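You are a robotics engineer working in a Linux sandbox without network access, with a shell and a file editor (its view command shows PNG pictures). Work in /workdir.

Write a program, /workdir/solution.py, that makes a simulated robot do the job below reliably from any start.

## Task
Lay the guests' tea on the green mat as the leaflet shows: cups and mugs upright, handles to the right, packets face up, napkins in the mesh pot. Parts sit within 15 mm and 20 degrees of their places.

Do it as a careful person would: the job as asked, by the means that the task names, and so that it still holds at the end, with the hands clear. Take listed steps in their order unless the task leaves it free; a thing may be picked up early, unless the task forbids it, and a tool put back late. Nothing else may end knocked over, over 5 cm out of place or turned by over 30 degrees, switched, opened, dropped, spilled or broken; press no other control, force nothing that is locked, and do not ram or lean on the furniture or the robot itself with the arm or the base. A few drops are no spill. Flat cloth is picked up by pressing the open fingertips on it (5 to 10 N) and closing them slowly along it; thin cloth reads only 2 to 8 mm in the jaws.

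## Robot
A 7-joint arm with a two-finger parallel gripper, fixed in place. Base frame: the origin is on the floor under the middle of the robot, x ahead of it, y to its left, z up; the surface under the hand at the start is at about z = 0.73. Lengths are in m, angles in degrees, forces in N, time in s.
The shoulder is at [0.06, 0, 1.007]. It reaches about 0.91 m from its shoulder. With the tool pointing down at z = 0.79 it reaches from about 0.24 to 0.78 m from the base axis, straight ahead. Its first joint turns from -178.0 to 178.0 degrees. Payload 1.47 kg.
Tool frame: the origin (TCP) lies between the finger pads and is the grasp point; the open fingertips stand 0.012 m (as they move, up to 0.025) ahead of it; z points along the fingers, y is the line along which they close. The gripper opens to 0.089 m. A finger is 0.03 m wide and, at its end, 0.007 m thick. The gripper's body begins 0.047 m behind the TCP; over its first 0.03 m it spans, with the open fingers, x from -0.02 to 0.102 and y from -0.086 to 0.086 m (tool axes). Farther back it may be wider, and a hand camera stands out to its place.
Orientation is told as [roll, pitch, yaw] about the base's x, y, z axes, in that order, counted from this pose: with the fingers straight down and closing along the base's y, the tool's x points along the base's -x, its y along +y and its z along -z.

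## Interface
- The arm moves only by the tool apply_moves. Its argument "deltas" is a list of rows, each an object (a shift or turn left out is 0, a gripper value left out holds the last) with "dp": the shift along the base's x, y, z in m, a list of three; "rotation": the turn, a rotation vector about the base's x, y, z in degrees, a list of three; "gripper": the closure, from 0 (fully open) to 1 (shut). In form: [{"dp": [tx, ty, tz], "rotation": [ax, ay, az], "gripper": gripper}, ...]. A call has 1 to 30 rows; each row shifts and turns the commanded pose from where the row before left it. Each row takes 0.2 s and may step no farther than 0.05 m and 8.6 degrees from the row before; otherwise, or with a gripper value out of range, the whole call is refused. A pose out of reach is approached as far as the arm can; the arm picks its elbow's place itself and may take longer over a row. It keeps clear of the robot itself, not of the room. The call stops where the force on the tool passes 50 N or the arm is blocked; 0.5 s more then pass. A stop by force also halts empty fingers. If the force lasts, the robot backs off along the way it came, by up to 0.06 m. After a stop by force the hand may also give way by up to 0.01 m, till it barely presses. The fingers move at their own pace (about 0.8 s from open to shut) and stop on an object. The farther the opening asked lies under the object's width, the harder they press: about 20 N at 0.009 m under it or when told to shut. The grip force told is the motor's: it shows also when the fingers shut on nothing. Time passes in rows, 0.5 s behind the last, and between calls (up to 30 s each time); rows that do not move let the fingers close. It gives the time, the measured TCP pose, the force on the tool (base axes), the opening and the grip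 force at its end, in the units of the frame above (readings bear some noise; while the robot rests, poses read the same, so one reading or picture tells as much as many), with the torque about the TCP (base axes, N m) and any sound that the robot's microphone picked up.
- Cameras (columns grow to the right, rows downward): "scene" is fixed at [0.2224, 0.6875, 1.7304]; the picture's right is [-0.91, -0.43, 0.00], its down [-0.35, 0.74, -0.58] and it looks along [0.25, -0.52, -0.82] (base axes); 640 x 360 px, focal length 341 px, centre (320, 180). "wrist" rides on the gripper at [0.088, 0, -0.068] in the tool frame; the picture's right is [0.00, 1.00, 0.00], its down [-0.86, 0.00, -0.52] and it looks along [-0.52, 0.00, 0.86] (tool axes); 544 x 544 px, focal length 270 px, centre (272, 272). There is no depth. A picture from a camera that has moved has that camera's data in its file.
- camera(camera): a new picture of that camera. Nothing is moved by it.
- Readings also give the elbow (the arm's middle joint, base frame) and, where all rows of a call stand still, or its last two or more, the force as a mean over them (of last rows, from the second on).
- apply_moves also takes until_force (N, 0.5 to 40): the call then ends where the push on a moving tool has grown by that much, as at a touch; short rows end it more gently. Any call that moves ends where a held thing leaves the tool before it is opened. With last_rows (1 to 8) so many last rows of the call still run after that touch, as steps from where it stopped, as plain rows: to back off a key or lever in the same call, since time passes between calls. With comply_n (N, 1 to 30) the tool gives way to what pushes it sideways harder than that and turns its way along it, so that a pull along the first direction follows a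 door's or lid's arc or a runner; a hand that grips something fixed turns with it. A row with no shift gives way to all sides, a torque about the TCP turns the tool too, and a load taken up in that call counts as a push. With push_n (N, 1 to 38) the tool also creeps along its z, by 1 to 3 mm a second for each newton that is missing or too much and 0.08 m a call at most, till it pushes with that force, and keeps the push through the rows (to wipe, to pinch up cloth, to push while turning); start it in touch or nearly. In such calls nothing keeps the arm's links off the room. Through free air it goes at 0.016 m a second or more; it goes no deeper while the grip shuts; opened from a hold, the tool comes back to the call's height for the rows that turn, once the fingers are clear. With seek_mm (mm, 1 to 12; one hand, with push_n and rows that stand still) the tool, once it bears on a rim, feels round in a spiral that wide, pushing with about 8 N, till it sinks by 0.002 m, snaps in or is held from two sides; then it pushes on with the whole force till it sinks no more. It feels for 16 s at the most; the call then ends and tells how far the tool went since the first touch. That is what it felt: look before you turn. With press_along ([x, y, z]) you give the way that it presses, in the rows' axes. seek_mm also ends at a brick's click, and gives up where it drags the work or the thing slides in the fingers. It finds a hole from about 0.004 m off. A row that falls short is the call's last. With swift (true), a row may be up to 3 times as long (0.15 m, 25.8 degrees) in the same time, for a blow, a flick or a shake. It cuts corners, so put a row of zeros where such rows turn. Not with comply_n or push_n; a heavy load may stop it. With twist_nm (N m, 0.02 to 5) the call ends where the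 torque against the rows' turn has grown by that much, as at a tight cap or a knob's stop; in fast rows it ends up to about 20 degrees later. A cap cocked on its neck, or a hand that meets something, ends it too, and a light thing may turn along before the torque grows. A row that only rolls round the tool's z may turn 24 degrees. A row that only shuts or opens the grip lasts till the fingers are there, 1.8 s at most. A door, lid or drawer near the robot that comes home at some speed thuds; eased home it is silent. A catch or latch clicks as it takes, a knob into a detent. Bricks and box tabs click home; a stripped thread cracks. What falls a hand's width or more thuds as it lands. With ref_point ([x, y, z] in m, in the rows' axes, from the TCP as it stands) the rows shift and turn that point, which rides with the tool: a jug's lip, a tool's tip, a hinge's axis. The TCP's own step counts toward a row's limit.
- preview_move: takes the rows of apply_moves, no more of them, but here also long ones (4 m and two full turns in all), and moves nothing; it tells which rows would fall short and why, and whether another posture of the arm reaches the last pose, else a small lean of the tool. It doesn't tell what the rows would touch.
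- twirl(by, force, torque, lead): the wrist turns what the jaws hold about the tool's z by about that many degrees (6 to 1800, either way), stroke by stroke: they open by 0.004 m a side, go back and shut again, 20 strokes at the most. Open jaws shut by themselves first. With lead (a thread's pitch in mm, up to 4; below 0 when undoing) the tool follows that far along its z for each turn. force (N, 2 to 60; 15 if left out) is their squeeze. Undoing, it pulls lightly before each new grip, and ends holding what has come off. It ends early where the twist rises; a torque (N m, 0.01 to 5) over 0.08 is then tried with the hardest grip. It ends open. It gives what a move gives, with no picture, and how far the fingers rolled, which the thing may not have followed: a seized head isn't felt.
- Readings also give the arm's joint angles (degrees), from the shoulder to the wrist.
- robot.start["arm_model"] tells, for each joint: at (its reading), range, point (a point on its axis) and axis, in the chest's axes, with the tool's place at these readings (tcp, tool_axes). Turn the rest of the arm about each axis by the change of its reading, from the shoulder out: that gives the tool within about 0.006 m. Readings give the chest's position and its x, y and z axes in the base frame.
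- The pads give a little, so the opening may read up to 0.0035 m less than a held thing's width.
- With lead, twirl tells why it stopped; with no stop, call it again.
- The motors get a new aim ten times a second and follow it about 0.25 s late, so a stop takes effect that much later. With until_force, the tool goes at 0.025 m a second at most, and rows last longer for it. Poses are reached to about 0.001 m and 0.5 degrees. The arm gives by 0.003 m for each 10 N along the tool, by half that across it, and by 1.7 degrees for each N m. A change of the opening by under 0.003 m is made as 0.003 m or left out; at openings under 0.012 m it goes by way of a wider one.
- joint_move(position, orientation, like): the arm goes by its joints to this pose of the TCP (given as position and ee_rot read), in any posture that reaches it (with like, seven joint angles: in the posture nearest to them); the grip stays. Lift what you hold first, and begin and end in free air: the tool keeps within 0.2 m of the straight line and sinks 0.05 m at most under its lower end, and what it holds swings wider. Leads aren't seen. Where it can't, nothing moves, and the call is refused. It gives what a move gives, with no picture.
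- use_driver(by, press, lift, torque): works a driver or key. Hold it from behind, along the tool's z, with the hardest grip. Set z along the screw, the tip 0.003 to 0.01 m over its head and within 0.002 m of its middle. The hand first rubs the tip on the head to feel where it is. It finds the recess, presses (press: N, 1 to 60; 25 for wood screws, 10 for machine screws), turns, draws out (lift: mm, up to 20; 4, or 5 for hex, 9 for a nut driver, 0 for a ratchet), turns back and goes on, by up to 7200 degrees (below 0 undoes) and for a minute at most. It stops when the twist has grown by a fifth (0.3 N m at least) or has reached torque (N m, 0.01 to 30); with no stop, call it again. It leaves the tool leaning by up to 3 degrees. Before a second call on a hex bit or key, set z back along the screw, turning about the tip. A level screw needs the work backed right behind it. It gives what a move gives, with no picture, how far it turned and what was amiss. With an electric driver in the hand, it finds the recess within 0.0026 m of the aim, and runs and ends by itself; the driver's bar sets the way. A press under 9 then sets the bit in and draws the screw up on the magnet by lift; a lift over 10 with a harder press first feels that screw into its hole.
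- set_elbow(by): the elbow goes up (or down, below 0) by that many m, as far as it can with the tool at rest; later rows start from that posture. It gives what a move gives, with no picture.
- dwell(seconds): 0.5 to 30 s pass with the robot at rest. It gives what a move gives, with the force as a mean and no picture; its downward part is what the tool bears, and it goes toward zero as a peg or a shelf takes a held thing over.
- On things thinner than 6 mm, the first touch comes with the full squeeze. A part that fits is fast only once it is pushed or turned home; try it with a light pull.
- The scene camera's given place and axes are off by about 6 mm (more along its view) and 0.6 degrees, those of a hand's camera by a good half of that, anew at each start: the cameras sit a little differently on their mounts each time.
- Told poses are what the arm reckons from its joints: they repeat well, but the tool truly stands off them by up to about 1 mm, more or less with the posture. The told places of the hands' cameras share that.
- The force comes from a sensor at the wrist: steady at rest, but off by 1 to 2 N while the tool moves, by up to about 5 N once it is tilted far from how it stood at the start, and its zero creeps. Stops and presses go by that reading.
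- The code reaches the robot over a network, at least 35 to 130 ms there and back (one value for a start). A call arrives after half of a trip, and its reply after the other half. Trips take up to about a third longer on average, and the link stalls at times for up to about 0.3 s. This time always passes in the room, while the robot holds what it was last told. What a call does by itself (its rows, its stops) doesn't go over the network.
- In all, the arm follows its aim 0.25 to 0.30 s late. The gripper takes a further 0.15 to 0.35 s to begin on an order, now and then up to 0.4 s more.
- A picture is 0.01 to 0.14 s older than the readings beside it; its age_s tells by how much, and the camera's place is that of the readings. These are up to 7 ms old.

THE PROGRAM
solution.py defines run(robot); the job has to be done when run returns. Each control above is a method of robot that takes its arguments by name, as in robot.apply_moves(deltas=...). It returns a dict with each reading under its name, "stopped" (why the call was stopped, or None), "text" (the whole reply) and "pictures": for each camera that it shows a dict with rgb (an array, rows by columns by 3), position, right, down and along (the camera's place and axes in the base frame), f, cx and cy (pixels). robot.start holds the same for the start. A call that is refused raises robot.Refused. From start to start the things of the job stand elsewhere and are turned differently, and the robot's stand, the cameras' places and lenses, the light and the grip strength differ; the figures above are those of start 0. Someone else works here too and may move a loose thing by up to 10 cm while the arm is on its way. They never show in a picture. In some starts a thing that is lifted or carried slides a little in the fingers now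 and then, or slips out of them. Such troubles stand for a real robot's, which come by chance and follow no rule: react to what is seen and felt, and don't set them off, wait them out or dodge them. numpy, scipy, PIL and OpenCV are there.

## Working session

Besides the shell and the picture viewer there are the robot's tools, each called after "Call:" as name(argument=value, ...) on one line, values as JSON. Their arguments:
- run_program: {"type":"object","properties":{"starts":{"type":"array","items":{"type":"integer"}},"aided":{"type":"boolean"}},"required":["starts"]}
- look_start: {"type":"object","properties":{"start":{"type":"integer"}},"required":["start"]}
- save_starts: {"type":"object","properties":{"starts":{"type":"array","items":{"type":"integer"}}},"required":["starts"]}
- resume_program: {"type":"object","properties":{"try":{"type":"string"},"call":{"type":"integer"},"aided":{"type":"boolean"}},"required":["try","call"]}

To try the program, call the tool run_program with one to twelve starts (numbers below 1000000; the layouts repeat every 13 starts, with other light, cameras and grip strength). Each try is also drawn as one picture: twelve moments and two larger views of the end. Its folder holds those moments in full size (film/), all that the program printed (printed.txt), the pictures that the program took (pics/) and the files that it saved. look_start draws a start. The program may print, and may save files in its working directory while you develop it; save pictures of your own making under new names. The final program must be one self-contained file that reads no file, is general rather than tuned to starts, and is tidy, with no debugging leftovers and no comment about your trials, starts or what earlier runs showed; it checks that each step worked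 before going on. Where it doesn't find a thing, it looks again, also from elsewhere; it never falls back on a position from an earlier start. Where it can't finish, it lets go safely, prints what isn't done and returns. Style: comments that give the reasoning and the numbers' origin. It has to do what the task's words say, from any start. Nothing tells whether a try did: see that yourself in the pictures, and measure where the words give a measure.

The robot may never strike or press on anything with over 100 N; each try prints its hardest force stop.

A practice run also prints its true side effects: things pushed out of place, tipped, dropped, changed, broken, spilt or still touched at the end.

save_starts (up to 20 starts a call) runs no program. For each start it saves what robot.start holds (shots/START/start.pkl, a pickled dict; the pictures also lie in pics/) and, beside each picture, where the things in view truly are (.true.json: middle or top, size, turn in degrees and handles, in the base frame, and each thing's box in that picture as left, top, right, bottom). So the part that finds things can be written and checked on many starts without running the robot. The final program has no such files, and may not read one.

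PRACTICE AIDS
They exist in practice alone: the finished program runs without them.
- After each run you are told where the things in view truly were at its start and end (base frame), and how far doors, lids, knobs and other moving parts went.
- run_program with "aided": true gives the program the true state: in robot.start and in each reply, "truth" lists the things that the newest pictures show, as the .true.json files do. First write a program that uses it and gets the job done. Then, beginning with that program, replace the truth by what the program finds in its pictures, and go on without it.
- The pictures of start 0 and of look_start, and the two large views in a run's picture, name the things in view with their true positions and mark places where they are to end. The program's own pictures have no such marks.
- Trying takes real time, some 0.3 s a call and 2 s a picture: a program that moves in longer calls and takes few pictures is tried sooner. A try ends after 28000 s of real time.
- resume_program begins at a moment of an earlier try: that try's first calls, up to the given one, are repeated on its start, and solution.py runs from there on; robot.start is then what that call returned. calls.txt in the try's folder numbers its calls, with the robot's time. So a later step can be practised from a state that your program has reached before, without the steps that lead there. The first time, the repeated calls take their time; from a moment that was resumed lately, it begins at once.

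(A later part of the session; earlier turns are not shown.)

```bash
cd /workdir; ls; wc -l src/*.py dev/*; cat src/1_geometry.py src/2_arm.py
```

```text
__pycache__
build.sh
core.py
dev
mont.py
pics
runs
shots
solution.py
src
start0
view
   152 src/1_geometry.py
   211 src/2_arm.py
   132 src/3_pictures.py
   141 src/4_finding.py
   365 src/5_things.py
   130 src/6_room.py
   348 src/7_planning.py
   469 src/8_job.py
     4 dev/all.sh
    88 dev/base.py
    22 dev/crop.py
    36 dev/data.py
    24 dev/e1.py
    24 dev/e2.py
    31 dev/e3.py
    22 dev/e4.py
    14 dev/e5.py
    34 dev/e6.py
     7 dev/ed.py
    12 dev/g.py
    56 dev/hooks.py
     4 dev/l.sh
    18 dev/m.py
    15 dev/m2.py
   107 dev/mock.py
    15 dev/show.py
     6 dev/t0.py
    26 dev/t1.py
    18 dev/t10.py
    17 dev/t11.py
    12 dev/t2.py
    43 dev/t3.py
    11 dev/t4.py
    15 dev/t5.py
    27 dev/t6.py
    53 dev/t7.py
    15 dev/t8.py
     8 dev/t9.py
    17 dev/vis0.py
    17 dev/why.py
    21 dev/wrap.py
  2787 total
"""Lays the guests' tea on the green mat, in the order of the leaflet's steps:
packets, mugs, saucers, cups, spoons, mesh pot, napkins.

The scene camera finds the mat roughly. The hand camera is then calibrated on the mat's
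printed lines and finds every part by fitting its outline. Each move is planned against a
model of the hand, the parts, the leaflet and the wall. A part is looked at before it is
gripped and after it is put down, and is taken again if it is not where it belongs.

Lengths are in m and angles in degrees. Poses are 4 x 4 matrices in the base frame. The
mat's frame has x pointing away from the guests and y to their left.
"""
import contextlib
import copy
import itertools

import cv2
import numpy as np
from scipy import ndimage, optimize, sparse
from scipy.spatial.transform import Rotation

X, Y, Z = np.eye(3)


class Mishap(Exception):
    """A move did not work as planned; the caller looks again and retries."""


# ---------------------------------------------------------------------------- geometry

def shift(x=0.0, y=0.0, z=0.0):
    pose = np.eye(4)
    pose[:3, 3] = x, y, z
    return pose


def turn(axis, angle):
    pose = np.eye(4)
    pose[:3, :3] = cv2.Rodrigues(np.radians(angle) * np.asarray(axis, float))[0]
    return pose


def nudge(values):
    """The pose change made of three shifts and a rotation vector."""
    return shift(*values[:3]) @ turn(values[3:6], 1.0)


def inverse(pose):
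    return np.linalg.inv(pose)


def apply(pose, points):
    """Points (n, 3) carried by one pose, or by each of a stack of poses."""
    return np.asarray(points) @ np.swapaxes(pose[..., :3, :3], -1, -2) + pose[..., None, :3, 3]


def carried(poses, balls):
    """Balls (x, y, z, radius) carried by each of the poses."""
    return np.concatenate([apply(poses, balls[:, :3]), np.tile(balls[:, 3:], (len(poses), 1, 1))], axis=2)


def norm(vectors):
    return np.linalg.norm(vectors, axis=-1)


def unit(vectors):
    return vectors / (norm(vectors)[..., None] + 1e-12)


def wrap(angle):
    return (angle + 180.0) % 360.0 - 180.0


def bearing(vector):
    return np.degrees(np.arctan2(vector[..., 1], vector[..., 0]))


def angle_between(pose, other):
    cosine = (np.trace(pose[:3, :3].T @ other[:3, :3]) - 1) / 2
    return np.degrees(np.arccos(np.clip(cosine, -1, 1)))


def unlikeness(pose, other):
    """How much two poses differ, with a degree counted as a millimetre."""
    return norm((pose - other)[:3, 3]) + angle_between(pose, other) / 1000


def apart(pose, other):
    """The distance between two poses as seen from above."""
    return norm(pose[:2, 3] - other[:2, 3])


def cheapest(costs, count):
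    """The indices of the least costs, without the infinite ones."""
    return [index for index in np.argsort(costs)[:count] if np.isfinite(costs[index])]


def circle(radius, z=0.0, count=48):
    angles = np.linspace(0, 2 * np.pi, count, endpoint=False)
    return np.column_stack([radius * np.cos(angles), radius * np.sin(angles), np.full(count, z)])


def polygon(corners, spacing):
    """Points along a closed polygon, and the direction of the side that each lies on."""
    corners = np.asarray(corners, float)
    points, tangents = [], []
    for start, end in zip(corners, np.roll(corners, -1, axis=0)):
        count = max(1, int(norm(end - start) / spacing))
        points += [start + (end - start) * (k + 0.5) / count for k in range(count)]
        tangents += [unit(end - start)] * count
    return np.array(points), np.array(tangents)


def rectangle(half_x, half_y, z=0.0):
    return np.array([[half_x, half_y, z], [-half_x, half_y, z],
                     [-half_x, -half_y, z], [half_x, -half_y, z]])


class Solid:
    """A box (three half sizes) or a cylinder along z (radius and half height)."""

    def __init__(self, pose, *half):
        self.pose, self.half = pose, np.array(half)
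        self.reach = norm(self.half)

    def moved(self, pose):
        return Solid(pose @ self.pose, *self.half)

    def distance(self, points):
        """Signed distance of the points from the surface, below zero inside."""
        local = np.abs((points - self.pose[:3, 3]) @ self.pose[:3, :3])
        if len(self.half) == 2:
            local = np.stack([np.hypot(local[..., 0], local[..., 1]), local[..., 2]], axis=-1)
        over = local - self.half
        return norm(np.maximum(over, 0)) + np.minimum(over.max(axis=-1), 0)

    def hides(self, eye, points):
        """Which of the points the solid hides from the eye."""
        start = (eye - self.pose[:3, 3]) @ self.pose[:3, :3]
        ray = (points - eye) @ self.pose[:3, :3] + 1e-12
        flat = slice(0, 3) if len(self.half) == 3 else slice(2, 3)
        half = self.half if len(self.half) == 3 else self.half[1:]
        ends = np.stack([(-half - start[flat]) / ray[..., flat], (half - start[flat]) / ray[..., flat]])
        enter, leave = ends.min(axis=0).max(axis=-1), ends.max(axis=0).min(axis=-1)
        if len(self.half) == 2:
            square = (ray[..., :2] ** 2).sum(axis=-1)
            middle = -(ray[..., :2] @ start[:2]) / square
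            spread = middle ** 2 - (start[:2] @ start[:2] - self.half[0] ** 2) / square
            spread = np.where(spread > 0, np.sqrt(np.abs(spread)), -1.0)
            enter, leave = np.maximum(enter, middle - spread), np.minimum(leave, middle + spread)
        return (enter < leave) & (enter < 1) & (leave > 0)


# ---------------------------------------------------------------------------- the arm

OPEN = 0.089
DOWN = turn(X, 180)             # fingers down, with the camera's side of the hand toward +x
TOLD_ZERO = turn(Y, 180)        # the pose from which the robot counts its orientation
CAMERA_PLACE = np.array([0.088, 0.0, -0.068])


def finger_swing(width):
    """The angle (rad) of the 55 mm links that carry the fingers, as seen in the pictures."""
    return np.arcsin((width / 2 - 0.009) / 0.055)


def finger_reach(width):
    """How far the fingertips stand ahead of the TCP: 12 mm when open, 25 mm when shut."""
    return 0.055 * np.cos(finger_swing(width)) - 0.030


def hand_at(point, yaw=0.0, tilt=0.0, roll=0.0):
    """A tool pose whose camera side faces yaw. A tilt above zero raises the camera side."""
    return shift(*point) @ turn(Z, yaw) @ DOWN @ turn(Y, tilt) @ turn(X, roll)


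def finger_balls(width):
    """Balls (x, y, z, radius) in the tool frame that fill both pads."""
    tip, pad = finger_reach(width), width / 2
    balls = [(x, pad + 0.0035, tip - back, 0.0035) for back in (0.0035, 0.009) for x in (-0.0115, 0, 0.0115)]
    balls += [(x, pad + 0.006, tip - back, 0.006) for back in (0.018, 0.027, 0.036) for x in (-0.009, 0, 0.009)]
    return np.vstack([balls, np.array(balls) * (1, -1, 1, 1)])


def knuckle_balls(width):
    """Balls that fill the links between the pads and the gripper's body."""
    tip, pad = finger_reach(width), width / 2
    balls = [(x, pad + out, tip - back, 0.008)
             for out, back in ((0.009, 0.046), (0.017, 0.054), (0.026, 0.061)) for x in (-0.005, 0.005)]
    root = np.array([0, 0.035, -0.091])
    bend = root + turn(X, np.degrees(finger_swing(OPEN) - finger_swing(width)))[:3, :3] @ (0, 0.044, 0.019)
    pivot = np.array([0, pad + 0.026, tip - 0.061])
    balls += [(*point, 0.007) for point in (bend, (bend + pivot) / 2, (2 * bend + root) / 3)]
    return np.vstack([balls, np.array(balls) * (1, -1, 1, 1)])


# The gripper's body, the flange, the camera on its strut and the plug opposite it.
BODY_BALLS = np.array(
    [(x, y, -0.058, 0.011) for x in (-0.017, 0, 0.017) for y in np.linspace(-0.04, 0.04, 5)]
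    + [(0, y, -0.085, 0.034) for y in (-0.02, 0, 0.02)] + [(0, y, -0.122, 0.039) for y in (-0.015, 0.015)]
    + [(0, 0, z, 0.043) for z in (-0.155, -0.185, -0.215)] + [(0, 0, -0.255, 0.052)]
    + [(0.094, 0, -0.080, 0.022), (0.062, 0, -0.105, 0.014), (-0.045, 0, -0.102, 0.022)])


class Kinematics:
    """The arm's model from robot.start, solved for many poses at once."""

    def __init__(self, start):
        model = start["arm_model"]
        chest = np.eye(4)
        chest[:3, :3], chest[:3, 3] = np.transpose(start["chest axes"]), start["chest position"]
        self.zero = np.array(model["at"])
        # 6 degrees in reserve, since the arm's own choice of elbow differs a little from ours.
        self.low, self.high = np.transpose(model["range"]) + np.array([[6.0], [-6.0]])
        self.points = apply(chest, model["point"])
        self.axes = unit(np.array(model["axis"]) @ chest[:3, :3].T)
        self.tool = np.eye(4)
        self.tool[:3, :3], self.tool[:3, 3] = np.transpose(model["tool_axes"]), model["tcp"]
        self.tool = chest @ self.tool
        self.shoulder = self.points[1]

    def forward(self, joints):
        """The tool's poses, with a point on each joint's axis and that axis."""
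        chain = np.tile(np.eye(4), (len(joints), 1, 1))
        points, axes = [], []
        for point, axis, angle in zip(self.points, self.axes, np.radians(joints - self.zero).T):
            points.append(chain[:, :3, :3] @ point + chain[:, :3, 3])
            axes.append(chain[:, :3, :3] @ axis)
            link = np.tile(np.eye(4), (len(joints), 1, 1))
            link[:, :3, :3] = Rotation.from_rotvec(angle[:, None] * axis).as_matrix()
            link[:, :3, 3] = point - link[:, :3, :3] @ point
            chain = chain @ link
        return chain @ self.tool, np.stack(points, axis=1), np.stack(axes, axis=1)

    def refine(self, poses, joints, rounds):
        """Damped least squares that draws the elbow upright. Gives the joints and which hit."""
        for _ in range(rounds):
            tools, points, axes = self.forward(joints)
            twist = Rotation.from_matrix(poses[:, :3, :3] @ np.swapaxes(tools[:, :3, :3], 1, 2)).as_rotvec()
            error = np.hstack([poses[:, :3, 3] - tools[:, :3, 3], 0.25 * twist])
            rates = np.concatenate([np.cross(axes, tools[:, None, :3, 3] - points), 0.25 * axes], axis=2)
            pull = np.zeros_like(joints)
            pull[:, 2] = -0.1 * np.radians(joints[:, 2])
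            rest = error - np.einsum("nji,nj->ni", rates, pull)
            solved = np.linalg.solve(np.swapaxes(rates, 1, 2) @ rates + 1e-4 * np.eye(6), rest[..., None])
            step = np.degrees(pull + (rates @ solved)[..., 0])
            step *= np.minimum(1, 20 / (np.abs(step).max(axis=1, keepdims=True) + 1e-9))
            joints = np.clip(joints + step, self.low, self.high)
        return joints, norm(error) < 0.001

    def solve(self, poses):
        """Joints in the plain posture: the elbow up, the arm swung toward the wrist."""
        joints = np.tile([0.0, 0, 0, 100, 0, 78, 0], (len(poses), 1))
        joints[:, 0] = bearing(poses[:, :3, 3] - 0.2 * poses[:, :3, 2] - self.shoulder)
        joints[:, 6] = wrap(joints[:, 0] - yaw_of(poses))
        joints, hit = self.refine(poses, np.clip(joints, self.low, self.high), 22)
        # A nearly straight elbow is slow and soft, a forearm rolled far over is a dead end, and
        # at a nearly straight wrist the arm flips into other postures.
        return joints, hit & (joints[:, 3] > 27) & (np.abs(joints[:, 4]) < 115) & (joints[:, 5] > 20)

    def wrist_balls(self, joints):
        """Balls (n, m, 4) that fill the wrist's housing and the forearm."""
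        _, points, axes = self.forward(joints)
        wrist = points[:, 5]
        centres = [wrist + 0.035 * axes[:, 5], wrist - 0.035 * axes[:, 5]]
        centres += [wrist - back * axes[:, 4] for back in (0.0, 0.06, 0.12, 0.18, 0.24)]
        radii = np.tile([[0.05]] * 2 + [[0.06]] * 5, (len(joints), 1, 1))
        return np.concatenate([np.stack(centres, axis=1), radii], axis=2)


def yaw_of(poses):
    """Where the camera side of a tool pose faces, once its lean is taken out."""
    return np.degrees(np.arctan2(poses[..., 1, 0] + poses[..., 0, 1], poses[..., 0, 0] - poses[..., 1, 1]))


def blend(start, end, spin=None, count=1, step=0.02):
    """At least count poses from start to end, at most a step and 7 degrees apart.

    The hand turns about z by spin, or else the short way round, while its lean changes evenly.
    """
    yaws = yaw_of(start), yaw_of(end)
    spin = wrap(yaws[1] - yaws[0]) if spin is None else spin
    leans = [Rotation.from_matrix((turn(Z, -yaw) @ pose @ DOWN)[:3, :3]).as_rotvec(degrees=True)
             for yaw, pose in zip(yaws, (start, end))]
    way = end[:3, 3] - start[:3, 3]
    count = max(count, int(max(norm(way) / step, (abs(spin) + norm(leans[1] - leans[0])) / 7)) + 1)
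    return np.array([shift(*(start[:3, 3] + part * way)) @ turn(Z, yaws[0] + part * spin)
                     @ turn(leans[0] + part * (leans[1] - leans[0]), 1.0) @ DOWN
                     for part in np.arange(1, count + 1) / count])


class Arm:
    """Sends moves, and keeps the commanded pose, from which the robot counts its rows."""

    def __init__(self, robot):
        self.robot = robot
        self.kinematics = Kinematics(robot.start)
        self._read(robot.start)
        self.aim = self.pose

    def _read(self, reply):
        self.pose = shift(*reply["position"])
        self.pose[:3, :3] = Rotation.from_euler("xyz", reply["ee_rot"], degrees=True).as_matrix()
        self.pose = self.pose @ TOLD_ZERO
        self.joints = np.array(reply["joint angles"])
        self.width, self.squeeze = reply["grip_width"], reply["grasp_force"]
        if reply["stopped"]:
            self.aim = self.pose
        return reply["stopped"]

    def _call(self, control, **arguments):
        try:
            return self._read(control(**arguments))
        except self.robot.Refused as refusal:
            self.aim = self.pose
            raise Mishap(f"the robot refused a move ({refusal})") from refusal

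    def follow(self, poses, touch=None):
        """Goes through the poses, one row each. With touch (N) it ends at a contact.

        Returns why the robot stopped, or None.
        """
        options = {} if touch is None else {"until_force": touch}
        for stretch in np.array_split(poses, -(-len(poses) // (30 if touch else 12))):
            rows = []
            for pose in stretch:
                rotation = Rotation.from_matrix(pose[:3, :3] @ self.aim[:3, :3].T).as_rotvec(degrees=True)
                rows.append({"dp": (pose[:3, 3] - self.aim[:3, 3]).tolist(), "rotation": rotation.tolist()})
                self.aim = pose
            stopped = self._call(self.robot.apply_moves, deltas=rows, **options)
            # On long moves the elbow drifts sideways, which the plans do not foresee.
            if not stopped and touch is None and abs(self.joints[2]) > 15:
                stopped = self._call(self.robot.set_elbow, by=0.3)
            if stopped:
                return stopped
        # Poses are reached to about 1 mm and 0.5 degrees, so far more means that it fell short.
        if norm(self.pose[:3, 3] - self.aim[:3, 3]) > 0.006 or angle_between(self.pose, self.aim) > 3:
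            self.aim = self.pose
            return "it fell short"
        return None

    def go(self, pose, touch=None):
        return self.follow(blend(self.aim, pose), touch)

    def drag(self, way, force):
        """Shifts the hand slowly by a level way while it presses down with the force, and lifts it off."""
        rows = [{"dp": [0, 0, 0]}] * 4 + [{"dp": (way / 26).tolist()}] * 26
        self._call(self.robot.apply_moves, deltas=rows, push_n=force, press_along=[0, 0, -1])
        self._call(self.robot.apply_moves, deltas=[{"dp": [0, 0, 0.01]}] * 2)
        self.aim = self.pose

    def grip(self, width):
        closure = float(np.clip(1 - width / OPEN, 0, 1))
        self._call(self.robot.apply_moves, deltas=[{"gripper": closure}])

    def change_posture(self, pose):
        """Goes to the pose by the joints, into the plain posture. Only for free air."""
        joints, _ = self.kinematics.solve(pose[None])
        angles = Rotation.from_matrix((pose @ inverse(TOLD_ZERO))[:3, :3]).as_euler("xyz", degrees=True)
        self._call(self.robot.joint_move, position=pose[:3, 3].tolist(), orientation=angles.tolist(),
                   like=joints[0].tolist())
        self.aim = self.pose
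```

```bash
cd /workdir; cat src/3_pictures.py src/4_finding.py
```

```text
# ---------------------------------------------------------------------------- pictures

# Colours are given as lightness, red over green, and green over blue. All are logarithms, which
# turns a camera's brightness and tint into offsets; white paper is about (0, 0, 0).
TO_COLOUR = np.array([[1 / 3, 1 / 3, 1 / 3], [1, -1, 0], [0, 1, -1]])
LIGHT, RED, YELLOW = np.eye(3)


class Shot:
    """A picture's colours, with the camera's pose. Pixels that the hand hides are NaN."""

    def __init__(self, picture, hand=None, width=OPEN, mounting=np.eye(4), tint=0.0):
        self.pose = shift(*picture["position"])
        self.pose[:3, :3] = np.column_stack([picture["right"], picture["down"], picture["along"]])
        self.pose = self.pose @ mounting
        self.focal, self.centre = picture["f"], np.array([picture["cx"], picture["cy"]]) - 0.5
        # A slight blur and 6 added counts keep down the grain.
        smooth = cv2.GaussianBlur(picture["rgb"].astype(np.float32), (0, 0), 0.7) + 6
        self.colours = (np.log(smooth) @ TO_COLOUR.T - tint).astype(np.float32)
        if hand is not None:
            hidden = np.zeros(self.colours.shape[:2], np.uint8)
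            corners = np.array(list(itertools.product((-1, 1), repeat=3)))
            for balls, side in itertools.product((finger_balls(width), knuckle_balls(width)), (-1, 1)):
                balls = balls[balls[:, 1] * side > 0]
                points = (balls[:, None, :3] + (balls[:, None, 3:] + 0.001) * corners).reshape(-1, 3)
                cv2.fillConvexPoly(hidden, cv2.convexHull(self.pixels(apply(hand, points)).astype(np.int32)), 1)
            hidden[int(0.8 * len(hidden)):] = 1         # the gripper's body fills the lowest fifth
            self.colours[hidden > 0] = np.nan

    def pixels(self, points):
        local = (points - self.pose[:3, 3]) @ self.pose[:3, :3]
        return local[..., :2] * (self.focal / np.maximum(local[..., 2:], 0.005)) + self.centre

    def at(self, pixels):
        """The colours at an array (n, m, 2) of pixels, NaN where they are not seen."""
        pixels = pixels.astype(np.float32)
        return np.concatenate([cv2.remap(self.colours, pixels[first:first + 30000], None, cv2.INTER_LINEAR,
                                         borderValue=(np.nan,) * 3) for first in range(0, len(pixels), 30000)])

    def sample(self, points):
        return self.at(self.pixels(points))


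def ramp(values, low, high):
    return np.clip((values - low) / (high - low), 0, 1)


def grid(centre, half_x, half_y, step):
    """A level grid (n, m, 3) of points in the frame of a pose."""
    x, y = np.meshgrid(*(np.arange(-round(half / step), round(half / step) + 1) * step
                         for half in (half_x, half_y)), indexing="ij")
    return apply(centre, np.stack([x, y, 0 * x], axis=-1))


# ---------------------------------------------------------------------------- the mat

# What is printed on the mat, in its frame, measured in close pictures.
MAT_HALF, MAT_THICKNESS = (0.155, 0.210), 0.004
MAT_BORDER = (0.151, 0.206)
FIELDS = {"orange": (0.082, 0.075), "purple": (0.082, 0.0), "blue": (0.082, -0.075)}
MUG_PLACES = (0.085, 0.166), (0.085, -0.152)
SAUCER_PLACES = (-0.075, 0.141), (-0.075, -0.105)
SPOON_PLACES = (-0.0755, 0.068), (-0.0755, -0.178)
POT_PLACE = (-0.045, 0.0)
MAT_COLOUR = np.array([-1.03, -0.42, 0.19])
MAT_RINGS = ([(place, 0.033) for place in MUG_PLACES] + [(place, 0.056) for place in SAUCER_PLACES]
             + [(POT_PLACE, 0.040)])


def find_mat(shot, height):
    """The mat's pose to about a grid step, and a score up to 1.

    It is a green rectangle with the three fields as a gap in its far half.
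    """
    step = 0.005
    points = grid(shift(0.25, 0, height), 0.95, 1.1, step)
    _, red, yellow = np.moveaxis(np.nan_to_num(shot.sample(points)), -1, 0)
    greenness = ramp((np.minimum(-red, yellow) - red) / 2, 0.05, 0.2) * (yellow > 0)
    best = (0.0, None)
    for yaw in range(-180, 180, 3):
        x, y, _ = np.moveaxis(grid(turn(Z, -yaw), 0.3, 0.3, step), -1, 0)
        beyond = np.maximum(np.abs(x) - MAT_HALF[0], np.abs(y) - MAT_HALF[1])
        pattern = np.where(beyond < 0, 1.0, np.where(beyond < 0.025, -1.0, 0.0))
        pattern[(np.abs(x - FIELDS["purple"][0]) < 0.061) & (np.abs(y) < 0.107)] = -1
        scores = cv2.filter2D(greenness, -1, pattern / (pattern > 0).sum())
        if scores.max() > best[0]:
            best = scores.max(), shift(*points[np.unravel_index(scores.argmax(), scores.shape)]) @ turn(Z, yaw)
    return best


def calibrate(shots, mat, mounted=False):
    """Fits the mat's pose, and unless that is known the hand camera's mounting, to the printed lines.

    Returns both, and the share of the lines that lie within a pixel of where they should.
    """
    lines = [polygon(rectangle(*MAT_BORDER), 0.008)]
    lines += [polygon(circle(radius) + (*place, 0), 0.008) for place, radius in MAT_RINGS]
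    points, tangents = (np.vstack(column) for column in zip(*lines))
    told = [shot.pose for shot in shots]

    def unpack(values):
        return shift(*values[:3]) @ mat @ turn(Z, values[3]), nudge(values[4:])

    def project(values, points):
        pose, mounting = unpack(values)
        for shot, camera in zip(shots, told):
            shot.pose = camera @ mounting
        return np.array([shot.pixels(apply(pose, points)) for shot in shots])

    # How far each value may be off: the mat roughly found, the mounting as the interface says.
    doubt = np.array([0.02, 0.02, 0.003, 5, 0.004, 0.004, 0.01, 0.5, 0.5, 0.5])
    if mounted:
        doubt[[2, 4, 5, 6, 7, 8, 9]] /= 100
    values = np.zeros(10)
    for reach in (12, 8, 4, 3, 3):
        pixels = project(values, points)
        across = unit(project(values, points + 0.001 * tangents) - pixels)[..., ::-1] * (1, -1)
        steps = np.arange(-reach - 2, reach + 2.1, 0.25)
        light = np.array([shot.at(start[:, None] + way[:, None] * steps[:, None])[..., 0]
                          for shot, start, way in zip(shots, pixels, across)])
        ridge = np.nan_to_num(light[..., 8:-8] - np.maximum(light[..., :-16], light[..., 16:]))
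        ridge = ndimage.gaussian_filter1d(ridge, 2)
        seen = ridge.max(axis=-1) > 0.1
        found = pixels + across * steps[8:-8][ridge.argmax(axis=-1)][..., None]

        def misses(values):
            return np.r_[((project(values, points) - found) * across).sum(axis=-1)[seen], 0.5 * values / doubt]

        values = optimize.least_squares(misses, values, x_scale=doubt, loss="cauchy", f_scale=reach / 6).x
    good = (np.abs(misses(values)[:-10]) < 1).sum()
    return *unpack(values), good / np.isfinite(light).all(axis=-1).sum()

# ---------------------------------------------------------------------------- finding things

# Colours as ranges (low, high), from pictures of the things in light and in shade.
WHITE = (-1.15, -0.06, -0.05), (0.6, 0.07, 0.10)
SHADED_WHITE = (-3.0, -0.08, -0.08), (0.6, 0.09, 0.16)
BLACK = (-4.0, -0.15, -0.15), (-1.5, 0.30, 0.22)
MESH = (-4.0, -0.15, -0.15), (-1.3, 0.18, 0.18)
WOOD = (-1.9, 0.27, 0.12), (-0.9, 0.40, 0.33)
BRASS = (-1.6, 0.05, 0.58), (0.0, 0.36, 1.5)
GREEN = (-1.6, -0.52, 0.10), (-0.7, -0.28, 0.27)
BAND_BLUE = (-2.3, -0.70, -1.0), (-0.4, 0.02, -0.14)


def likeness(colours, wanted):
    """1 within the wanted range, falling to 0 a little outside."""
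    excess = np.maximum(np.float32(wanted[0]) - colours, colours - np.float32(wanted[1]))
    return np.clip(1 - (excess / np.float32((0.25, 0.05, 0.05))).max(axis=-1), 0, 1)


class Mark:
    """Something to be seen on a thing: n groups of k probes (k, n, 3) in its frame, and a test of their colours."""

    def __init__(self, probes, test):
        self.probes, self.test = np.array(probes, float), test

    def score(self, shots, poses):
        """How well the mark shows, from 0 to 1, with the thing at each of the poses."""
        points = apply(poses, self.probes.reshape(-1, 3))
        answers = np.hstack([self.test(shot.sample(points).reshape(len(poses), *self.probes.shape)) for shot in shots])
        # A third of it may be out of sight for free.
        return np.nansum(answers, axis=1) / np.maximum(np.isfinite(answers).sum(axis=1), 0.67 * self.probes.shape[1])


def patch(points, colour):
    """Points of a given colour."""
    return Mark([points], lambda colours: likeness(colours[:, 0], colour))


def trace(points, colour):
    """Points of which at least one has a given colour."""
    return Mark(points[:, None], lambda colours: likeness(colours, colour).max(axis=1))


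def contrast(inner, outer, step):
    """All the inner probes stand out from all the outer ones; step is a clear difference in colour."""
    weights = np.float32(step / (step @ step))

    def test(colours):
        values = colours @ weights
        return np.tanh(np.maximum(values[:, :len(inner)].min(axis=1) - values[:, len(inner):].max(axis=1), 0))

    return Mark([*inner, *outer], test)


def even(points, others):
    """Pairs of points that are equally light, as on one flat face."""
    return Mark([points, others], lambda colours: 1 - ramp(np.abs((colours[:, 0] - colours[:, 1]) @ LIGHT), 0.05, 0.15))


def edge(line, step, gap=0.0018):
    """An outline, running anticlockwise, whose inside stands out from its outside."""
    points, outward = line[0], unit(np.cross(line[1], Z))
    return contrast([points - gap * outward], [points + gap * outward], step)


def border(line, gap=0.0018):
    """An outline across which the colour changes either way, and more than it does along it."""
    points, along, outward = line[0], gap * line[1], gap * unit(np.cross(line[1], Z))

    def test(colours):
        over, beside = (norm((colours[:, k] - colours[:, k + 1]) * np.float32((1, 2, 2))) for k in (0, 2))
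        return np.tanh(np.maximum(over - beside, 0) / 0.05)

    return Mark([points - outward, points + outward, points - along - outward, points + along - outward], test)


def ridge(line, step, gap, inner=(0,)):
    """A line that stands out from what lies on both sides of it, at each of the inner offsets."""
    points, across = line[0], unit(np.cross(line[1], Z))
    return contrast([points + off * across for off in inner], [points - gap * across, points + gap * across], step)


def ring(radius, z, count=24):
    points = circle(radius, z, count)
    return points, unit(np.cross(Z, points))


def arch(radius, x, z):
    """A line over the top of a cylinder that lies along x with its axis at z."""
    angles = np.radians(np.linspace(-55, 55, 9))
    return np.column_stack([np.full(9, x), radius * np.sin(angles), z + radius * np.cos(angles)]), np.tile(Y, (9, 1))


def upright_poses(points, yaws):
    poses = np.tile(np.eye(4), (len(points), 1, 1))
    poses[:, :3, :3] = Rotation.from_rotvec(np.outer(yaws, Z), degrees=True).as_matrix()
    poses[:, :3, 3] = points
    return poses


def rate(marks, shots, poses):
    """The geometric mean of the marks' scores, so that none may be missing."""
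    return np.exp(np.mean([np.log(mark.score(shots, poses) + 0.01) for mark in marks], axis=0))


def polish(shape, shots, pose, marks=None):
    """Climbs from a pose to the one near it that fits the marks best. Returns its score and that pose."""
    steps = np.array(list(itertools.product((0, -1, 1), (0, -1, 1), (0, -1, 1) if shape.marks else (0,))))
    for size in (2, 1, 0.5, 0.25):
        for _ in range(6):
            poses = pose @ upright_poses(0.001 * size * steps * (1, 1, 0), 1.5 * size * steps[:, 2])
            scores = rate(marks or shape.round_marks + shape.marks, shots, poses)
            pose = poses[scores.argmax()]
            if scores.argmax() == 0:
                break
    return scores.max(), pose


def search(shape, shots, points, yaws=range(0, 360, 6)):
    """Tries the shape at the points (3 mm apart) and turns. Gives (score, pose), best first.

    Marks that look alike from all sides thin out the points before the turns are tried.
    """
    def sift(poses, scores, marks):
        for mark in marks:
            if len(poses):
                answers = mark.score(shots, poses)
                poses, scores = poses[answers > 0.15], (scores * answers)[answers > 0.15]
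        best = np.argsort(-scores)[:1500]
        return poses[best], scores[best]

    poses, scores = sift(upright_poses(points, np.zeros(len(points))), np.ones(len(points)), shape.round_marks)
    if shape.marks:
        turns = np.array([turn(Z, yaw) for yaw in yaws])
        poses, _ = sift((poses[:, None] @ turns).reshape(-1, 4, 4), np.repeat(scores, len(turns)), shape.marks)
    found = []
    while len(poses) and len(found) < 6:
        found.append(polish(shape, shots, poses[0]))
        poses = poses[norm(poses[:, :3, 3] - poses[0, :3, 3]) > 0.02]
    return sorted(found, key=lambda item: -item[0])
```

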